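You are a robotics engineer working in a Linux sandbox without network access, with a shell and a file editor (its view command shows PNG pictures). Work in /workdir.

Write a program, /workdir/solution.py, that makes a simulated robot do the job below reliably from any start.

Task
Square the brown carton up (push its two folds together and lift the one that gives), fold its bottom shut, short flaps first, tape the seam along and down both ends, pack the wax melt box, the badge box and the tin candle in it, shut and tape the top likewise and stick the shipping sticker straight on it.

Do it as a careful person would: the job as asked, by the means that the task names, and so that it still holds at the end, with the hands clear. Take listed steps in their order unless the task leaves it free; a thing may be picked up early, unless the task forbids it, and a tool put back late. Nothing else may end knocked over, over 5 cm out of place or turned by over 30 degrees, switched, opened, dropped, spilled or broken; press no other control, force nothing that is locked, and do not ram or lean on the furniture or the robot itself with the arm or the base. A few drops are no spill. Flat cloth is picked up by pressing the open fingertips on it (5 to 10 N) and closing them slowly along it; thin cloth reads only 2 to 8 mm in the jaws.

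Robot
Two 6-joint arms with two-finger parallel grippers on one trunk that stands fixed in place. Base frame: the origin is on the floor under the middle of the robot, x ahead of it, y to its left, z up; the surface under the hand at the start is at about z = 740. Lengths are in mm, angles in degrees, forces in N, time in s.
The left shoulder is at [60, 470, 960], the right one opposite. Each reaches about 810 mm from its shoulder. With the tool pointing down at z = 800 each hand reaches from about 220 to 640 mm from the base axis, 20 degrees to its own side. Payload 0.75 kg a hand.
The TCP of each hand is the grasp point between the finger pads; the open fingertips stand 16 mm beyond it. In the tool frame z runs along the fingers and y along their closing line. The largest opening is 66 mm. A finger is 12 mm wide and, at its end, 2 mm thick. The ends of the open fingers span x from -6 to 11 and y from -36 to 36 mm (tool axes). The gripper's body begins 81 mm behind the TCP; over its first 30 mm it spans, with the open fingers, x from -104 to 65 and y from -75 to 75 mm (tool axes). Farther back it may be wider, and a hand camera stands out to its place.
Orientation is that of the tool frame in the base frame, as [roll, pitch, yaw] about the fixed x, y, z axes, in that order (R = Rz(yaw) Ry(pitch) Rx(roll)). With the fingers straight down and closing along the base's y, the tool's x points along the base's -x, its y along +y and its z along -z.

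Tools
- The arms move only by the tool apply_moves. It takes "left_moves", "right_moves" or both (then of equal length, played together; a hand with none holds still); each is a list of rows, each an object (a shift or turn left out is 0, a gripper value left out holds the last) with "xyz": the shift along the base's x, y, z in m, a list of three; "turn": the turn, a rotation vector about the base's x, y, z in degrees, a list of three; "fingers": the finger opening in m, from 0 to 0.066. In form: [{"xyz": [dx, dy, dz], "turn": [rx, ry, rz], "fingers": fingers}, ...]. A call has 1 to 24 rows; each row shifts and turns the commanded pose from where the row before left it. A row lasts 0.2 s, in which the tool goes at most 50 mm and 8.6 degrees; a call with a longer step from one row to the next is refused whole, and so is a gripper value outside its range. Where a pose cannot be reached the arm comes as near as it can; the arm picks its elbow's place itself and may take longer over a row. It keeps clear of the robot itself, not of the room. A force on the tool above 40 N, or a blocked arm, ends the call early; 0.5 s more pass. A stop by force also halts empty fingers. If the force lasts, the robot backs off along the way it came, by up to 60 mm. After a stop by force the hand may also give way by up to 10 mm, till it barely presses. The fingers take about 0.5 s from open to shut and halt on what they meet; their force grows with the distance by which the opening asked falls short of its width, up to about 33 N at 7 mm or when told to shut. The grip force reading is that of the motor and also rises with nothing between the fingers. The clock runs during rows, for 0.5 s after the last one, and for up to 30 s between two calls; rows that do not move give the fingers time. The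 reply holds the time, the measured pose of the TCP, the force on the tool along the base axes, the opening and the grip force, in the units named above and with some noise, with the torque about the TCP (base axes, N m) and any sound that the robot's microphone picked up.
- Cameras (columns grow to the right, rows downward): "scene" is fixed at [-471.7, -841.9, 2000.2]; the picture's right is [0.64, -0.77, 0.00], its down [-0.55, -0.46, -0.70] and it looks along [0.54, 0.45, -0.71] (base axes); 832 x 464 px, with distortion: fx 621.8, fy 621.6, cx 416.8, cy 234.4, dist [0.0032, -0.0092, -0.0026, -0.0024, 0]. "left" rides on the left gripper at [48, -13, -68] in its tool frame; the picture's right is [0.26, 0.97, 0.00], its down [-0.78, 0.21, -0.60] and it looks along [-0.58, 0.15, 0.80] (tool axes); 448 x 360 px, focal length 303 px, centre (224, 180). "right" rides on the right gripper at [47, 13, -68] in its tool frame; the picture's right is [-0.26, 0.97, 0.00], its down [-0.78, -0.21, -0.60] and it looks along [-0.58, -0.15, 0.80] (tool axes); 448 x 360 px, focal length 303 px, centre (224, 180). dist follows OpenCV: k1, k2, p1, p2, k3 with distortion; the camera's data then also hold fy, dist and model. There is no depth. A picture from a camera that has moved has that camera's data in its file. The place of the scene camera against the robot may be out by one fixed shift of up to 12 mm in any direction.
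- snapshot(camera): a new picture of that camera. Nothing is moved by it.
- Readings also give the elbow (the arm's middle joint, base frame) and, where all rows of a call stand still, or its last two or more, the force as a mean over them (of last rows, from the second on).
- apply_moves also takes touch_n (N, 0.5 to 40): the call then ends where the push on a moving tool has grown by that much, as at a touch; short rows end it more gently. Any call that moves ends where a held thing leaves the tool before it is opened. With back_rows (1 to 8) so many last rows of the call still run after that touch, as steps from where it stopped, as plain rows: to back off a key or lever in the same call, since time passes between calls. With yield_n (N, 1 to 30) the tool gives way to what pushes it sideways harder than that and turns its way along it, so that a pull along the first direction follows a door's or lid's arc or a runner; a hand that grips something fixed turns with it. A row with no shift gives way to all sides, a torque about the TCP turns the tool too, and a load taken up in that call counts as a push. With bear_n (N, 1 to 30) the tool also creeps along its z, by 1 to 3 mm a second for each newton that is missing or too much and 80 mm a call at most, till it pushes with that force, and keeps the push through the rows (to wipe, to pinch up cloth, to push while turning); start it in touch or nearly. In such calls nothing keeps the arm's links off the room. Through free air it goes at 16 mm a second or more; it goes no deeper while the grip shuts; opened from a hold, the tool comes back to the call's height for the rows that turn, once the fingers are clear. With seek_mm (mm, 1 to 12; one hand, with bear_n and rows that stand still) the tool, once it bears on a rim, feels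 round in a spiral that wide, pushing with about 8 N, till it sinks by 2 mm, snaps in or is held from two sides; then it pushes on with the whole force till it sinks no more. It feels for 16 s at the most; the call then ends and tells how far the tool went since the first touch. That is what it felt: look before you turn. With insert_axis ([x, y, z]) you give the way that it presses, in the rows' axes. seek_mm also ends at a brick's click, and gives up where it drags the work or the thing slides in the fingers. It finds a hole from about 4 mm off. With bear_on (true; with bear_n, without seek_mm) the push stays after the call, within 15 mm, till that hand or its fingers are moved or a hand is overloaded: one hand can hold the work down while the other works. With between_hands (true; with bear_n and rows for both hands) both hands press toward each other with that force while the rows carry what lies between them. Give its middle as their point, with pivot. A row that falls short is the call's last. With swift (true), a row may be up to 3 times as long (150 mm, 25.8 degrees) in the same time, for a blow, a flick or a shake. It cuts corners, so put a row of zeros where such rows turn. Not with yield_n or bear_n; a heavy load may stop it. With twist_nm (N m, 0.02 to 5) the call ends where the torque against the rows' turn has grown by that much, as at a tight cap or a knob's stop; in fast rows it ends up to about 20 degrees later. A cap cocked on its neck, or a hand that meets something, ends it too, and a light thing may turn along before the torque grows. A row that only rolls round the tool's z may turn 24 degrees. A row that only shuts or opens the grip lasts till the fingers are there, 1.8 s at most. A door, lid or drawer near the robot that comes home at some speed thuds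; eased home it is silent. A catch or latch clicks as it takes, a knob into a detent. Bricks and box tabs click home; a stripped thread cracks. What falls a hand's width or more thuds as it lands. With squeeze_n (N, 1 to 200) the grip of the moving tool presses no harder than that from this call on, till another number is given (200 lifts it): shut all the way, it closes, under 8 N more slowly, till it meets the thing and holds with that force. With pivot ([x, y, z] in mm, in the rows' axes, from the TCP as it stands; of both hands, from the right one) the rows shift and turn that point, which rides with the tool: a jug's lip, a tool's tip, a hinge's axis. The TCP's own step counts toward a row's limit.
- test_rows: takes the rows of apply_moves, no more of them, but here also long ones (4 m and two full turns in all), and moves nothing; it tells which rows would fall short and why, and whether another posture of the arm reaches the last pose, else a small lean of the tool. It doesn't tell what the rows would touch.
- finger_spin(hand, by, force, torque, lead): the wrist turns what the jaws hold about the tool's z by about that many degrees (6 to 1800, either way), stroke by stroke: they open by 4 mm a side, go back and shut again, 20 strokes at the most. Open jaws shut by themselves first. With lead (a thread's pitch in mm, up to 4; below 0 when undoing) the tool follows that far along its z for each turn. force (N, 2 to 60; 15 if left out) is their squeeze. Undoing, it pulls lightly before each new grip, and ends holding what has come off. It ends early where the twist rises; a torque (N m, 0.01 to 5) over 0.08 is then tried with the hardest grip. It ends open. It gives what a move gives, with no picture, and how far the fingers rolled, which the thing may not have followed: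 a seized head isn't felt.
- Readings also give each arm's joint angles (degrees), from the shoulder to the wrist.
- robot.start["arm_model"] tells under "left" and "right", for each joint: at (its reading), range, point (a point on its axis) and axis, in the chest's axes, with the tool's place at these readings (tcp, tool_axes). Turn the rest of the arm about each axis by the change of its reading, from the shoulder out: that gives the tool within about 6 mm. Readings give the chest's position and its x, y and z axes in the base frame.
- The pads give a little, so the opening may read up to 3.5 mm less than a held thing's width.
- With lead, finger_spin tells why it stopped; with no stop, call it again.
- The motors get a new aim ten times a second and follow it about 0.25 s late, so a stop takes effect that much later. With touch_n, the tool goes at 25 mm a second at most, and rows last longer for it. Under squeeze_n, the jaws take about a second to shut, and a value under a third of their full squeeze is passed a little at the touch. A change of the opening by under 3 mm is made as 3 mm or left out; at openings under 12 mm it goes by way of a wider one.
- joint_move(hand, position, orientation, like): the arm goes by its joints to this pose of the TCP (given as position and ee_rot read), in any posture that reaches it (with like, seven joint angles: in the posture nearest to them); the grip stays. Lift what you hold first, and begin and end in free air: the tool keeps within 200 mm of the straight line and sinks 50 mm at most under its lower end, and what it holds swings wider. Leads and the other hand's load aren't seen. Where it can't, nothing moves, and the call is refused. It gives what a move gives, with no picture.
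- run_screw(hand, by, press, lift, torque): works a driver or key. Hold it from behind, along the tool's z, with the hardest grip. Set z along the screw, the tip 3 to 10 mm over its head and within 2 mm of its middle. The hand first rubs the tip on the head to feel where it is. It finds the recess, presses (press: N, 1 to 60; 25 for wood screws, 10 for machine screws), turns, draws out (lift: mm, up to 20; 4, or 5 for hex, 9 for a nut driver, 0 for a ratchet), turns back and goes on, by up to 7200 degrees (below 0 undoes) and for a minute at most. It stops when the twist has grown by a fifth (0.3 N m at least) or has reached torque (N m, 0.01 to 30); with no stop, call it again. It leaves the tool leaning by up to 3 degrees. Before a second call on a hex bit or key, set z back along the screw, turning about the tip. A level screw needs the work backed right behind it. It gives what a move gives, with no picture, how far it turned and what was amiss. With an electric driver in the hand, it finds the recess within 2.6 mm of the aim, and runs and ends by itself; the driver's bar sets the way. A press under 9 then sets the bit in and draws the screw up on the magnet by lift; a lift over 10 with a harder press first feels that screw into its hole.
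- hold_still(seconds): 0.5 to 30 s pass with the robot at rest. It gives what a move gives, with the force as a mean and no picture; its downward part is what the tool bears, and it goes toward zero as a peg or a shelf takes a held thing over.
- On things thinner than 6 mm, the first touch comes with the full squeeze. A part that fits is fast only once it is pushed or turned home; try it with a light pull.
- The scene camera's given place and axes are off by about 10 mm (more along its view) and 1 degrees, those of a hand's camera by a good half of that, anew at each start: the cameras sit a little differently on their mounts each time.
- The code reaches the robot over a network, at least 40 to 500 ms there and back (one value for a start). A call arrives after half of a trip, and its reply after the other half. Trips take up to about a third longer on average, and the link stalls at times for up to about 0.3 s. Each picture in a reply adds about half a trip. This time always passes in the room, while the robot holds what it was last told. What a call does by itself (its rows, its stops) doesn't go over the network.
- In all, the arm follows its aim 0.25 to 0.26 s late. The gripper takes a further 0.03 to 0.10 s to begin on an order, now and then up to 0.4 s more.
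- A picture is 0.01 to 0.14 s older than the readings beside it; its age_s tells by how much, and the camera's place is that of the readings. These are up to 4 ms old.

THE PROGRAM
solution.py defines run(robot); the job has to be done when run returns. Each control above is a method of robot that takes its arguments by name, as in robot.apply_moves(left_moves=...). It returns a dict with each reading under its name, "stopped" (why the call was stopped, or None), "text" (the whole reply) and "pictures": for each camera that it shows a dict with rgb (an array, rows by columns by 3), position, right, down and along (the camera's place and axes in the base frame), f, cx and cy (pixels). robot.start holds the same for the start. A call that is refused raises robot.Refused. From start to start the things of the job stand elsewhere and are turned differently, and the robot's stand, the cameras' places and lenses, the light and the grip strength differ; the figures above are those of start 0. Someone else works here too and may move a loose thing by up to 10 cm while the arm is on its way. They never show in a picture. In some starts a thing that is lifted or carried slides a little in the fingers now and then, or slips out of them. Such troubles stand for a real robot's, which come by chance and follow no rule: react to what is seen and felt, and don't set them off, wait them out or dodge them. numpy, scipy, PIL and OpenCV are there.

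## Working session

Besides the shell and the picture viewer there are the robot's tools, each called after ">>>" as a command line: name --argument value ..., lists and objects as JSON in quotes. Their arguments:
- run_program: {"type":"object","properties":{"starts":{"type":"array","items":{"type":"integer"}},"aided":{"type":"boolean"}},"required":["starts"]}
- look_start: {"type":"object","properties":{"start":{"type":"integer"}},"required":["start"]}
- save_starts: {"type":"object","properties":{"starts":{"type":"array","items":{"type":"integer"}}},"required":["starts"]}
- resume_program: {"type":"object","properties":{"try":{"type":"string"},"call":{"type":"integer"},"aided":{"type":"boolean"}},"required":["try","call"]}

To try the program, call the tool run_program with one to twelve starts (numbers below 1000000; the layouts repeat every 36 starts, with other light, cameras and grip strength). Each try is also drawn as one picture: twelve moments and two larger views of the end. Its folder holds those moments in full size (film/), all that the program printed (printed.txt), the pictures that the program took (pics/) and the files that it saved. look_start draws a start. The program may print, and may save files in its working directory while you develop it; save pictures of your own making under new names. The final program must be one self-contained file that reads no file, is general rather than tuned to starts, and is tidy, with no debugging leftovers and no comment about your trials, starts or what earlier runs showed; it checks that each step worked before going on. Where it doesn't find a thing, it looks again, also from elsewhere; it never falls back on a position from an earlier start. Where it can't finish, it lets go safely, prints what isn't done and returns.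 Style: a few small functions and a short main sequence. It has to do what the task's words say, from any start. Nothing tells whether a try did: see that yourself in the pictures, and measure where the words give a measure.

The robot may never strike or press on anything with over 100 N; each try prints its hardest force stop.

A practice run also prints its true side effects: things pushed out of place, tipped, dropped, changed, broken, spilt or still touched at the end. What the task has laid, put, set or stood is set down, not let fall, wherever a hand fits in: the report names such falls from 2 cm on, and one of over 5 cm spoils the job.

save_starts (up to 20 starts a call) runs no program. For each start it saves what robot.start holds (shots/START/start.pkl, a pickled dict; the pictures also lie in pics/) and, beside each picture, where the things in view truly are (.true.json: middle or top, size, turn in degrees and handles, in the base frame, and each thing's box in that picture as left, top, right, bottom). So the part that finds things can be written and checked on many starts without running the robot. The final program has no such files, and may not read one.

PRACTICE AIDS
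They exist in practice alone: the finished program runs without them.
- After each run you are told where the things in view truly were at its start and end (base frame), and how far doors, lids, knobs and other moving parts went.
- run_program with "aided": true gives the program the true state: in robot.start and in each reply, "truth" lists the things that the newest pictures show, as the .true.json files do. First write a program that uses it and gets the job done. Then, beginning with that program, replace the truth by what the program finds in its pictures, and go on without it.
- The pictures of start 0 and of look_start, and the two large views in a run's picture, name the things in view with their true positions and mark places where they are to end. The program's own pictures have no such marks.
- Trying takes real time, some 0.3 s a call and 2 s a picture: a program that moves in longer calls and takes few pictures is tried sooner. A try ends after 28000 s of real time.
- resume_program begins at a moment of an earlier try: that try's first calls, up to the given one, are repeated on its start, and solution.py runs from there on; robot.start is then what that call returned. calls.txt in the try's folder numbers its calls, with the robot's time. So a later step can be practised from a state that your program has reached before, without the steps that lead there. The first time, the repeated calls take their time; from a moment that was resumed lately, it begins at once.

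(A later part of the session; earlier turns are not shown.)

```bash
cd /workdir && ls tools runs/103_start1016 runs/103_start1016/film; cat tools/bd; sed -n 215,280p runs/103_start1016/calls.txt; cat runs/103_start1016/pics/256_right.json; cat runs/103_start1016/printed.txt
```

```text
runs/103_start1016:
calls.txt
film
film.png
pics
printed.txt
solution.py

runs/103_start1016/film:
00_0s.png
01_87s.png
02_181s.png
03_339s.png
04_446s.png
05_526s.png
06_662s.png
07_703s.png
08_742s.png
09_785s.png
10_823s.png
11_862s.png

tools:
base.py
base_old.py
bd
cal1.py
cal2.py
colstat.py
crop.py
dev.py
dry
e1.py
e10.py
e11.py
e12.py
e13.py
e14.py
e15.py
e16.py
e17.py
e18.py
e19.py
e2.py
e20.py
e21.py
e22.py
e23.py
e24.py
e25.py
e26.py
e27.py
e28.py
e29.py
e3.py
e30.py
e31.py
e32.py
e33.py
e34.py
e35.py
e36.py
e37.py
e38.py
e39.py
e4.py
e40.py
e41.py
e42.py
e43.py
e44.py
e45.py
e46.py
e47.py
e48.py
e49.py
e5.py
e50.py
e51.py
e52.py
e53.py
e54.py
e55.py
e6.py
e7.py
e8.py
e9.py
ed.py
edges.json
edges.py
fric.py
fric2.py
g1.py
g2.py
g3.py
holds.py
kfit.py
layouts.py
lg
mc
mk
mk_h.py
mock.py
mock_extra.py
mock_far.py
mockall
o2.py
off.py
ortho.py
pics.py
proof.py
reg.py
rips.py
rl
sheet.py
show.py
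sq.py
sq2.py
sqs.py
st
tl
tp.py
vis.py
why.py
x1.py
x10.py
x11.py
x12.py
x13.py
x14.py
x15.py
x2.py
x3.py
x4.py
x5.py
x6.py
x7.py
x8.py
x9.py
xt.py
#!/usr/bin/env python3
# bd [last=STEP] [from=RUN:STEP[:ASSTEP]] [x=file]
import sys,glob,pickle
o=dict(a.split('=') for a in sys.argv[1:]); st=first=None
if 'from' in o:
    r,first,*as_=o['from'].split(':'); d=sorted(glob.glob(f'/workdir/runs/{r}*'))[0]; st=pickle.load(open(d+'/states.pkl','rb'))[first]; first=(as_ or [first])[0]; print('resume',d.split('/')[-1],'call',st[0])
s=''.join(open(f).read() for f in sorted(glob.glob('/workdir/src/p*.py')))
s+=f"\nSTATE={st!r}\nFIRST={first!r}\nLAST={o.get('last')!r}\nLATER={o.get('later')}\n"+open('/workdir/tools/dev.py').read()
if 'x' in o: s+=open(f"/workdir/tools/{o['x']}.py").read()
compile(s,'solution.py','exec'); open('/workdir/solution.py','w').write(s)
215 328.1 s apply_moves
216 330.0 s apply_moves
217 331.8 s apply_moves
218 333.0 s apply_moves
219 335.4 s apply_moves
220 336.4 s joint_move
221 336.4 s snapshot
222 338.6 s joint_move
223 338.6 s snapshot
224 338.8 s snapshot
225 343.0 s joint_move
226 344.5 s joint_move
227 346.3 s apply_moves
228 346.4 s snapshot
229 346.6 s snapshot
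230 346.8 s snapshot
231 349.2 s apply_moves
232 350.4 s apply_moves
233 351.7 s apply_moves
234 352.7 s apply_moves
235 353.7 s apply_moves
236 354.7 s apply_moves
237 355.7 s apply_moves
238 356.8 s apply_moves
239 357.8 s apply_moves
240 358.9 s apply_moves
241 359.7 s apply_moves
242 360.6 s apply_moves
243 361.4 s apply_moves
244 362.3 s apply_moves
245 363.1 s apply_moves
246 364.1 s apply_moves
247 364.9 s apply_moves
248 380.5 s hold_still
249 385.3 s apply_moves
250 387.9 s apply_moves
251 389.7 s joint_move
252 389.8 s snapshot
253 391.4 s joint_move
254 391.5 s snapshot
255 391.7 s snapshot
256 397.2 s joint_move
257 398.7 s joint_move
258 401.0 s apply_moves
259 401.1 s snapshot
260 401.3 s snapshot
261 401.4 s snapshot
262 403.9 s apply_moves
263 405.3 s apply_moves
264 406.3 s apply_moves
265 407.3 s apply_moves
266 408.4 s apply_moves
267 409.5 s apply_moves
268 410.5 s apply_moves
269 411.9 s apply_moves
270 412.9 s apply_moves
271 413.9 s apply_moves
272 414.7 s apply_moves
273 430.3 s hold_still
274 434.8 s apply_moves
275 437.6 s apply_moves
276 439.5 s joint_move
277 439.6 s snapshot
278 441.2 s joint_move
279 441.3 s snapshot
280 441.4 s snapshot
{"position": [456.7, -249.3, 1112.5], "right": [0.7289, -0.4957, -0.4723], "down": [-0.3504, -0.8627, 0.3646], "along": [-0.5882, -0.1002, -0.8025], "f": 302.9, "cx": 224.0, "cy": 180.0, "age_s": 0.021}Stopped, as repeated tries did not work. Not done: folding the bottom shut, taping the bottom, turning the carton over, opening the top out, packing the goods, folding the top shut, taping the top, sticking the sticker on, putting the tape gun back.
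```

```bash
cd /workdir && cat src/p2_arms.py src/p3_vision.py
```

```text
# ---------------------------------------------------------------- arms

LIMITS = vec([-175, 175], [-104, 70], [2, 178], [-175, 175], [-105, 126], [-175, 175])
STIFFNESS = vec(72, 380, 300, 30, 115, 30)  # of the joints, N m per radian
UPPER_ARM, FOREARM, HAND, TIP = vec(60, 0, 300), 300, 216, 16
OPEN = 66
HAND_PARTS = [slab(vec(-6, 33 * side, 0), 12 * X, 3 * side * Y, vec(flare, 29 * side, -68))
              for side in (1, -1) for flare in (18, -18)] + [
    block(vec(0, 0, -112), (36, 150, 30)), block(vec(-82, 0, -122), (44, 42, 36)),
    block(vec(56, 0, -90), (18, 30, 16)), block(vec(0, 0, -170), (50, 60, 90))]
PLATFORM_FRONT, PLATFORM_TOP = 178, 845  # the robot keeps its hands out of this corner


class Arm:
    """One arm's kinematics, with its calibration and its joints' sag, play and give."""

    def __init__(self, name, side, home):
        self.name, self.side, self.home = name, side, home
        self.shoulder = vec(60, 470 * side, 960)
        self.offsets, self.shift = np.zeros(6), ZERO
        self.mount = self.finger_mask = None
        self.drop_load()

    def drop_load(self):
        self.tool, self.weight, self.centre = ZERO, 0, ZERO

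    def forward(self, q):
        R = rotation(-self.side * q[0] * UP) @ rotation(q[1] * Y)
        p = self.shoulder + R @ UPPER_ARM
        R = R @ rotation(q[2] * Y)
        p = p + FOREARM * R[:, 2]
        R = R @ rotation(-self.side * q[3] * UP) @ rotation(q[4] * Y) @ rotation(-self.side * q[5] * UP)
        return Pose(p + HAND * R[:, 2], R)

    def inverse(self, pose):
        """The joint angles of both wrist postures, or none beyond reach."""
        wrist = pose.p - HAND * pose.R[:, 2] - self.shoulder
        upper, kink = norm(UPPER_ARM), np.arctan2(UPPER_ARM[0], UPPER_ARM[2])
        cosine = (wrist @ wrist - upper ** 2 - FOREARM ** 2) / (2 * upper * FOREARM)
        if abs(cosine) > 1:
            return []
        bend = np.arccos(cosine)
        lift = (np.arctan2(norm(wrist[:2]), wrist[2])
                - np.arctan2(FOREARM * np.sin(bend), upper + FOREARM * cosine))
        swing, lift, bend = bearing(wrist), np.degrees(lift - kink), np.degrees(bend + kink)
        M = (rotation(swing * UP) @ rotation((lift + bend) * Y)).T @ pose.R
        first, last = bearing(M[:, 2]), bearing(M[2] * [-1, 1, 1])
        tilt = np.degrees(np.arccos(np.clip(M[2, 2], -1, 1)))
        signs = vec(-self.side, 1, 1, -self.side, 1, -self.side)
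        return [wrap(signs * vec(swing, lift, bend, first + flip, sign * tilt, last + flip))
                for flip, sign in ((0, 1), (180, -1))]

    def true(self, q):
        return self.forward(q + self.offsets).moved(self.shift)

    def postures(self, pose):
        return [q - self.offsets for q in self.inverse(pose.moved(-self.shift))]

    def nearest(self, options, q):
        if not options:
            raise Trouble(f"a place is out of the {self.name} arm's reach")
        return min((q + wrap(option - q) for option in options), key=lambda option: abs(option - q).sum())

    def follow(self, path, q):
        """The ease of a path (how far the joints stay from their ends and from straight), and its last joint angles."""
        ease = np.inf
        for a, b in zip(path[:1] + path, path):
            count = a.steps_to(b, 50, 12)
            for k in range(1, count + 1):
                options = self.postures(a.towards(b, k / count))
                if not options:
                    return -999, q
                q = self.nearest(options, q)
                ease = min(ease, (q - LIMITS[:, 0]).min(), (LIMITS[:, 1] - q).min(), abs(q[4]) - 8, q[2] - 25)
        return ease, q

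    def way_home(self, pose, q):
        """The ease of the way home, the joint angles there, and the pose there: turned as it is, or more easily."""
        z = pose.R[:, 2]
        turns = (Rotation.align_vectors([aim], [z])[0].as_matrix() for aim in (z, -UP, z + .7 * X - .3 * UP))
        ends = (Pose(self.home, turn @ pose.R, OPEN) for turn in turns)
        return choose(((*self.follow([pose, end], q), end) for end in ends), lambda way: way[0], 12)

    def best_posture(self, path):
        """The ease of the path, from home and back there, and the joint angles to begin it with."""
        options = [(-999, None)]
        for q in self.postures(path[0]):
            ease, last = self.follow(path, q)
            if ease >= 0:
                there, q, _ = self.way_home(path[0], q)
                ease = min(ease, there, self.way_home(path[-1], last)[0])
            options.append((ease, q))
        return max(options, key=lambda option: option[0])

    def easiest(self, paths):
        return choose(paths, lambda path: self.best_posture(path)[0], 10)

    def sag_and_play(self, q):
        pose = self.forward(q)
        reach = norm((pose.p - 116 * pose.R[:, 2] - self.shoulder)[:2]) / 1000
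        return vec(0, 2.4 * reach, .4, 0, 0, 0), vec(.12, .33 + 1.05 * reach, .3, .2, .25, .12)

    def give(self, q, pose):
        """How far the joints give under the pose's push and the load's weight."""
        force = pose.push + self.weight * UP
        if not force.any():
            return 0
        torque = np.cross(pose.R @ self.tool, pose.push) + np.cross(pose.R @ self.centre, self.weight * UP)
        here = self.forward(q)
        nudged = [self.forward(q + .01 * joint) for joint in np.eye(6)]
        work = vec(*[force @ (n.p - here.p) + torque @ np.radians(rotvec(n.R @ here.R.T)) for n in nudged])
        return np.degrees(work / 1000 / np.radians(.01) / STIFFNESS)

    def read(self, reply):
        R = Rotation.from_euler("xyz", reply[self.name + "_ee_rot"], degrees=True).as_matrix()
        tips = Pose(reply[self.name + "_position"] + TIP * R[:, 2], R)
        rough = np.delete(reply[self.name + "_joint angles"], 2)
        self.q = self.nearest(self.inverse(tips), rough) if rough[2] > 25 and abs(rough[4]) > 8 else rough
        self.pose = self.true(self.q)
        self.force = vec(*reply[self.name + "_contact_force"])
        self.torque = vec(*reply[self.name + "_ft_torque"])
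        self.opening = reply[self.name + "_opening"]

    def settle(self, sent=None):
        """Takes the present pose as the goal, after a stop or a move by the joints."""
        self.goal, self.wanted, self.turned_at = self.pose, self.q, self.q
        self.way, self.travel, self.bias = np.zeros((3, 6))
        self.sent = sent or self.forward(self.q - self.sag_and_play(self.q)[0])

    def command(self, pose):
        """What must be sent for the hand to come to rest at the pose, with its push."""
        q = self.wanted = self.nearest(self.postures(pose), self.wanted)
        change = q - self.turned_at
        moves = abs(change) > .1
        self.travel = np.where(moves, self.travel * (np.sign(change) == self.way) + abs(change), self.travel)
        self.way = np.where(moves, np.sign(change), self.way)
        self.turned_at = np.where(moves, q, self.turned_at)
        sag, play = self.sag_and_play(q)
        return self.forward(q - sag - self.bias + play * self.way + self.give(q, pose))

    def rows_to(self, target, count, fingers):
        tcp = [pose.p - TIP * pose.R[:, 2] for pose in (self.sent, target)]
        row = {"xyz": list((tcp[1] - tcp[0]) / count / 1000), "turn": list(rotvec(target.R @ self.sent.R.T) / count)}
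        if fingers is not None:
            row["fingers"] = fingers / 1000
        self.sent = target
        return [row] * count

    def learn(self):
        """Corrects for what is left of the error after a move through free air."""
        error = self.q - self.wanted
        if abs(error).max() < 1.5:
            self.bias = np.clip(self.bias + .7 * error * (self.travel > .8), -.8, .8)

    @property
    def lag(self):
        return self.goal.p - self.pose.p


class Rig:
    """The robot: moves its arms along paths of poses and takes pictures."""

    def __init__(self, robot):
        self.robot, self.heard = robot, ""
        self.left = Arm("left", 1, vec(340, 220, 1030))
        self.right = Arm("right", -1, vec(360, -400, 1030))
        self.arms = (self.left, self.right)
        self.scene_error, self.table_tones, self.table_front, self.table_left = np.zeros(6), {}, None, None
        self.take(robot.start)
        for arm in self.arms:
            arm.settle()
            picture = robot.start["pictures"][arm.name]
            arm.given_mount = arm.mount = arm.forward(arm.q).inverse().carry(camera_pose(picture))

    def take(self, reply):
        for arm in self.arms:
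            arm.read(reply)
        self.heard += " ".join(line for line in reply["text"].split("\n") if line.startswith("heard"))

    def move(self, paths, step=40, turn=7, free=False, **options):
        """Plays equally long paths for one or both arms; it is trouble if they end early."""
        rows = {arm: [] for arm in paths}
        if not all(arm.postures(pose) for arm, path in paths.items() for pose in path):
            raise Trouble("a place is out of reach")
        for poses in zip(*paths.values()):
            count = max(arm.goal.steps_to(pose, step, turn) for arm, pose in zip(paths, poses))
            for k in range(1, count + 1):
                targets = [arm.command(arm.goal.towards(pose, k / count)) for arm, pose in zip(paths, poses)]
                split = max(arm.sent.steps_to(target, 46, 8.3) for arm, target in zip(paths, targets))
                for arm, pose, target in zip(paths, poses, targets):
                    rows[arm] += arm.rows_to(target, split, pose.fingers)
            for arm, pose in zip(paths, poses):
                arm.goal = pose.opened(None)
        for first in range(0, max(map(len, rows.values())), 24):
            batch = {arm.name + "_moves": rows[arm][first:first + 24] for arm in rows}
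            reply = self.robot.apply_moves(**batch, **options)
            self.take(reply)
            stop = reply["stopped"] or ("out of reach" if "out of reach" in reply["text"] else None)
            if stop:
                for arm in self.arms if "measured one" in reply["text"] else paths:
                    arm.settle()
                raise Trouble(f"a move was stopped: {stop}")
        if free:
            for arm in paths:
                arm.learn()

    def go(self, arm, *path, **options):
        self.move({arm: path}, **options)

    def grip(self, arm, fingers, **options):
        self.go(arm, *[arm.goal.opened(fingers)] * 5, **options)

    def take_hold(self, arm, width, squeeze=200, least=None):
        self.grip(arm, 0, squeeze_n=squeeze)
        self.check_hold(arm, width, least)

    def check_hold(self, arm, width, least=None):
        if not (least or width - 5) < arm.opening < max(width + 4, 13):
            raise Trouble(f"the {arm.name} hand has no proper hold")

    def wait(self, seconds):
        self.take(self.robot.hold_still(seconds=seconds))

    def jump(self, arm, q):
        """Goes by the joints, which is safe only high above the table; if need be with the wrist raised."""
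        raised = [np.r_[0, -20, 100, arm.q[3:] + part * (q - arm.q)[3:]] for part in (0, .33, .67, 1)]
        for stops in ([q], raised + [q]):
            try:
                for stop in stops:
                    sent = arm.forward(stop - arm.sag_and_play(stop)[0])
                    angles = Rotation.from_matrix(sent.R).as_euler("xyz", degrees=True)
                    self.take(self.robot.joint_move(hand=arm.name, position=list(sent.p - TIP * sent.R[:, 2]),
                                                    orientation=list(angles), like=list(np.insert(stop, 2, 0))))
                    arm.settle(sent)
                return
            except self.robot.Refused:
                continue
        raise Trouble(f"the {arm.name} arm finds no way to its next posture")

    def enter(self, paths):
        """Takes the hands to the first poses of their paths, in postures that can follow them."""
        for arm, path in paths.items():
            ease, q = arm.best_posture(path)
            if ease < 0:
                raise Trouble(f"the {arm.name} arm cannot follow its path")
            self.jump(arm, q)
        self.move({arm: path[:1] for arm, path in paths.items()}, free=True, squeeze_n=200)

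    def leave(self, *arms):
        self.move({arm: [arm.way_home(arm.goal, arm.q)[2]] * 3 for arm in arms})

    def strive(self, arm, *path, **options):
        """Goes on along the path whatever stops it on the way."""
        for pose in path:
            try:
                self.go(arm, pose, **options)
            except Trouble:
                arm.settle()

    def retrace(self, arm, path):
        """Goes back along the path to its first pose, to put down what the hand holds, as long as it holds it."""
        self.wait(1.5)
        reached = np.argmin([norm(pose.p - arm.goal.p) for pose in path])
        for pose in path[reached::-1]:
            if arm.opening > 12:
                self.strive(arm, pose.opened(None), step=20, turn=5)

    def back_off(self, *arms):
        """Lets go and takes the hands home from wherever they are."""
        for arm in arms:
            arm.drop_load()
            if arm.pose.p[2] < 1000:
                here = arm.pose.opened(min(arm.opening + 28, OPEN))
                back = here.moved(-60 * here.R[:, 2])
                self.strive(arm, here, here, back, back.moved(40 * UP), step=20)
            self.strive(arm, *[arm.way_home(arm.pose, arm.q)[2]] * 2, step=25)

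    def make_way(self, arm):
        """Takes the other hand home, if it is still where it has looked from."""
        self.back_off(*[other for other in self.arms if other is not arm and norm(other.pose.p - other.home) > 80])

    def touch_table(self, arms):
        """Lowers the hands until each stalls under a growing force; gives their heights then."""
        seen, heights = {arm: [] for arm in arms}, {}
        for _ in range(25):
            self.move({arm: [arm.goal.moved(-UP)] for arm in arms if arm not in heights})
            for arm in set(arms) - set(heights):
                seen[arm].append((arm.pose.p[2], arm.force[2]))
                z, force = np.transpose(seen[arm])
                rise = force[-1] - np.median(force[:-2]) if len(z) > 2 else 0
                if rise > 14 or rise > 5.5 and z[-3] - z[-1] < .6:
                    heights[arm] = z[-1]
            if len(heights) == len(arms):
                return heights
        raise Trouble("the table is not where it should be")

    def view(self, arm=None):
        """A new picture from that arm's camera, or else from the scene camera."""
        name = arm.name if arm else "scene"
        return View(self, arm, self.robot.snapshot(camera=name)["pictures"][name])


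# ---------------------------------------------------------------- cameras

def camera_pose(picture):
    return Pose(vec(*picture["position"]), frame(vec(*picture["along"]), vec(*picture["right"])))


def nudge(pose, error):
    return pose.carry(Pose(error[:3], rotation(error[3:])))


class View:
    """A picture with the calibrated place of its camera."""

    def __init__(self, rig, arm, picture):
        self.rig, self.arm, self.q = rig, arm, arm.q if arm else None
        self.rgb, self.given = picture["rgb"], camera_pose(picture)
        self.focal = vec(picture["f"], picture.get("fy", picture["f"]))
        self.middle = vec(picture["cx"], picture["cy"]) - .5
        self.distortion = vec(*picture.get("dist", [0] * 5))
        self.place()

    def place(self):
        arm = self.arm
        self.camera = arm.true(self.q).carry(arm.mount) if arm else nudge(self.given, self.rig.scene_error)

    def project(self, points):
        local = (points - self.camera.p) @ self.camera.R
        x, y = np.moveaxis(local[..., :2] / np.maximum(local[..., 2:], 1), -1, 0)
        k1, k2, p1, p2, k3 = self.distortion
        r = np.minimum(x * x + y * y, 1.5)
        bent = [x * k + 2 * p1 * x * y + p2 * (r + 2 * x * x), y * k + 2 * p2 * x * y + p1 * (r + 2 * y * y)]
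        return self.middle + self.focal * np.stack(bent, -1)

    def short_of(self, x):
        """Which pixels look down past the table's level at less than that x."""
        normal = vec(self.camera.p[2] - TABLE, 0, x - self.camera.p[0]) @ self.camera.R
        rows, columns = np.ogrid[:self.rgb.shape[0], :self.rgb.shape[1]]
        right, down = (columns - self.middle[0]) / self.focal[0], (rows - self.middle[1]) / self.focal[1]
        return right * normal[0] + down * normal[1] + normal[2] < 0

    def local_rays(self, pixels):
        flat = cv2.undistortPoints(((pixels - self.middle) / self.focal).reshape(-1, 1, 2), np.eye(3), self.distortion)
        rays = np.c_[flat[:, 0], np.ones(len(flat))]
        return rays / norm(rays, axis=1)[:, None]


def features(view):
    grey = cv2.cvtColor(view.rgb, cv2.COLOR_RGB2GRAY)
    bright = cv2.blur(grey, (15, 15)) > .45 * np.percentile(grey, 85)
    finder = cv2.SIFT_create(1200, contrastThreshold=.02, enable_precise_upscale=True)
    keys, codes = finder.detectAndCompute(grey, np.uint8(bright))
    return np.array([key.pt for key in keys]).reshape(-1, 2), codes


def track_features(views):
    """Spots seen in three or more views (in two, if there are few): for each sighting its view, its spot and its ray."""
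    found = [features(view) for view in views]
    first = np.cumsum([0] + [len(pixels) for pixels, _ in found])
    links = []
    for (i, (a, codes_a)), (j, (b, codes_b)) in itertools.combinations(enumerate(found), 2):
        if min(len(a), len(b)) < 12:
            continue
        pairs = np.array([(m.queryIdx, m.trainIdx) for m, n in cv2.BFMatcher().knnMatch(codes_a, codes_b, 2)
                          if m.distance < .75 * n.distance and norm(a[m.queryIdx] - b[m.trainIdx]) > 3])
        if len(pairs) >= 12:
            agree = cv2.findHomography(a[pairs[:, 0]], b[pairs[:, 1]], cv2.RANSAC, 2)[1].ravel() > 0
            if agree.sum() >= 12:
                links += list(pairs[agree] + first[[i, j]])
    if not links:
        raise Trouble("the views have nothing in common")
    graph = coo_matrix((np.ones(len(links)), np.array(links).T), shape=(first[-1], first[-1]))
    spot = connected_components(graph, directed=False)[1]
    seen_in = np.repeat(np.arange(len(views)), np.diff(first))
    rays = np.vstack([view.local_rays(pixels) for view, (pixels, _) in zip(views, found) if len(pixels)])
    keep = np.bincount(spot)[spot] >= (3 if len(views) > 9 else 2)
    return seen_in[keep], np.unique(spot[keep], return_inverse=True)[1], rays[keep]


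def triangulate(origins, rays, spot, weights):
    across = (np.eye(3) - rays[:, :, None] * rays[:, None]) * weights[:, None, None]
    left, right = np.zeros((spot.max() + 1, 3, 3)), np.zeros((spot.max() + 1, 3, 1))
    np.add.at(left, spot, across)
    np.add.at(right, spot, across @ origins[:, :, None])
    return np.linalg.solve(left + 1e-9 * np.eye(3), right)[..., 0]


ARM_DOUBT = vec(1, .4, .4, 3, 2, 2, 8, 8, 8, 4, 4, 4, .5, .5, .5)  # joints, shoulder, camera mount
SCENE_DOUBT = vec(12, 12, 20, 1, 1, 1)


def calibrate(rig, views):
    """Finds the joint offsets and camera mounts that make all views agree; gives the spots seen."""
    seen_in, spot, local = track_features(views)
    doubt = np.r_[ARM_DOUBT, ARM_DOUBT, SCENE_DOUBT]
    weights = np.ones(len(spot))

    def misses(errors):
        for arm, error in zip(rig.arms, errors[:30].reshape(2, 15)):
            arm.offsets, arm.shift, arm.mount = error[:6], error[6:9], nudge(arm.given_mount, error[9:])
        rig.scene_error = errors[30:]
        for view in views:
            view.place()
        origins = np.array([view.camera.p for view in views])[seen_in]
        axes = np.array([view.camera.R for view in views])[seen_in]
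        spots = triangulate(origins, np.einsum("nij,nj->ni", axes, local), spot, weights)
        sight = np.einsum("nji,nj->ni", axes, spots[spot] - origins)
        return 300 * (sight / norm(sight, axis=1)[:, None] - local)[:, :2], spots

    def cost(errors):
        pixels = misses(errors)[0] * np.sqrt(weights)[:, None]
        at_work = [arm.true(q).p - arm.forward(q).p for arm in rig.arms for q in [vec(45, 25, 90, 0, 65, 45)]]
        return np.r_[pixels.ravel(), errors / doubt, np.ravel(at_work) / 2]

    errors = np.zeros(len(doubt))
    for tolerance in (6, 3, 1.5, 1, .7, .7, None):
        errors = least_squares(cost, errors, x_scale=doubt, max_nfev=4).x
        pixels, spots = misses(errors)
        if tolerance:
            weights = 1 / (1 + (norm(pixels, axis=1) / tolerance) ** 2) ** 2
    return spots[np.bincount(spot, weights) > 1]
```

```bash
cd /workdir && ls runs/103_start1016/pics/*.png | sed 's/.*\///' | tr '\n' ' ' | cut -c1-2500; echo; cat tools/pics.py | head -30; python3 tools/pics.py 103_start1016 5 370 s 150 420
```

```text
000_left.png 000_right.png 000_scene.png 001_scene.png 003_left.png 006_right.png 008_left.png 011_left.png 013_left.png 015_left.png 018_left.png 021_left.png 023_right.png 026_right.png 028_right.png 031_right.png 033_right.png 036_right.png 038_right.png 040_left.png 043_left.png 045_right.png 047_right.png 048_scene.png 051_right.png 052_scene.png 055_right.png 056_scene.png 067_right.png 068_scene.png 070_left.png 071_scene.png 077_left.png 078_scene.png 093_left.png 094_scene.png 096_left.png 097_scene.png 100_left.png 101_scene.png 114_left.png 115_scene.png 117_left.png 118_scene.png 121_left.png 122_scene.png 135_left.png 136_scene.png 139_scene.png 140_right.png 154_left.png 156_right.png 157_scene.png 161_scene.png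 162_left.png 163_right.png 214_left.png 216_right.png 217_scene.png 220_scene.png 221_left.png 232_left.png 234_right.png 235_scene.png 238_scene.png 239_right.png 247_left.png 249_right.png 250_scene.png 254_scene.png 255_left.png 256_right.png 280_left.png 282_right.png 283_scene.png 287_scene.png 288_left.png 289_right.png 306_left.png 308_right.png 309_scene.png 312_scene.png 313_right.png 321_left.png 323_right.png 324_scene.png 327_scene.png 328_right.png 336_left.png 338_right.png 339_scene.png 342_scene.png 343_right.png 351_left.png 353_right.png 354_scene.png 357_scene.png 358_right.png 366_left.png 368_right.png 369_scene.png 372_scene.png 373_right.png 385_left.png 387_right.png 388_scene.png 392_scene.png 393_left.png 394_right.png 417_left.png 419_right.png 420_scene.png 423_scene.png 424_right.png 432_left.png 434_right.png 435_scene.png 439_scene.png 440_left.png 441_right.png 458_left.png 460_right.png 461_scene.png 464_scene.png 465_right.png 473_left.png 475_right.png 476_scene.png 479_scene.png 480_right.png 488_left.png 490_right.png 491_scene.png 494_scene.png 495_right.png 503_left.png 505_right.png 506_scene.png 509_scene.png 510_right.png 518_left.png 520_right.png 521_scene.png 524_scene.png 525_right.png 537_left.png 539_right.png 540_scene.png 543_scene.png 544_right.png 552_left.png 554_right.png 555_scene.png 558_scene.png 559_right.png 567_left.png 569_right.png 570_scene.png 573_scene.png 574_right.png 582_left.png 584_right.png 585_scene.png 588_scene.png 589_right.png 597_left.png 599_right.png 600_scene.png 603_scene.png 604_right.png 

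import sys,glob,os,cv2,numpy as np
# usage: pics.py RUNDIR cols W cams lo hi [stride]   (picture numbers in pics/)
run=sorted(glob.glob(f'/workdir/runs/{sys.argv[1]}*'))[0]; cols=int(sys.argv[2]); W=int(sys.argv[3]); cams=sys.argv[4]; lo,hi=int(sys.argv[5]),int(sys.argv[6]); st=int(sys.argv[7]) if len(sys.argv)>7 else 1
num=lambda f:int(os.path.basename(f).split('_')[0])
fs=sorted(glob.glob(run+'/pics/*.png'),key=num); sel=[f for f in fs if lo<=num(f)<=hi and os.path.basename(f).split('_')[1][0] in cams][::st]
ims=[]
for f in sel:
    i=cv2.imread(f); h=int(W*(0.56 if cams=='s' else 0.8)); k=min(W/i.shape[1],h/i.shape[0])
    i=cv2.resize(i,None,fx=k,fy=k,interpolation=cv2.INTER_AREA if k<1 else cv2.INTER_CUBIC)
    o=np.zeros((h,W,3),np.uint8); o[:min(h,i.shape[0]),:min(W,i.shape[1])]=i[:h,:W]
    cv2.putText(o,os.path.basename(f)[:-4],(3,14),0,0.5,(0,255,255),1); ims.append(o)
while len(ims)%cols: ims.append(ims[0]*0)
cv2.imwrite('/workdir/view/a.png',np.vstack([np.hstack(ims[i:i+cols]) for i in range(0,len(ims),cols)])); print(len(sel))
23
```

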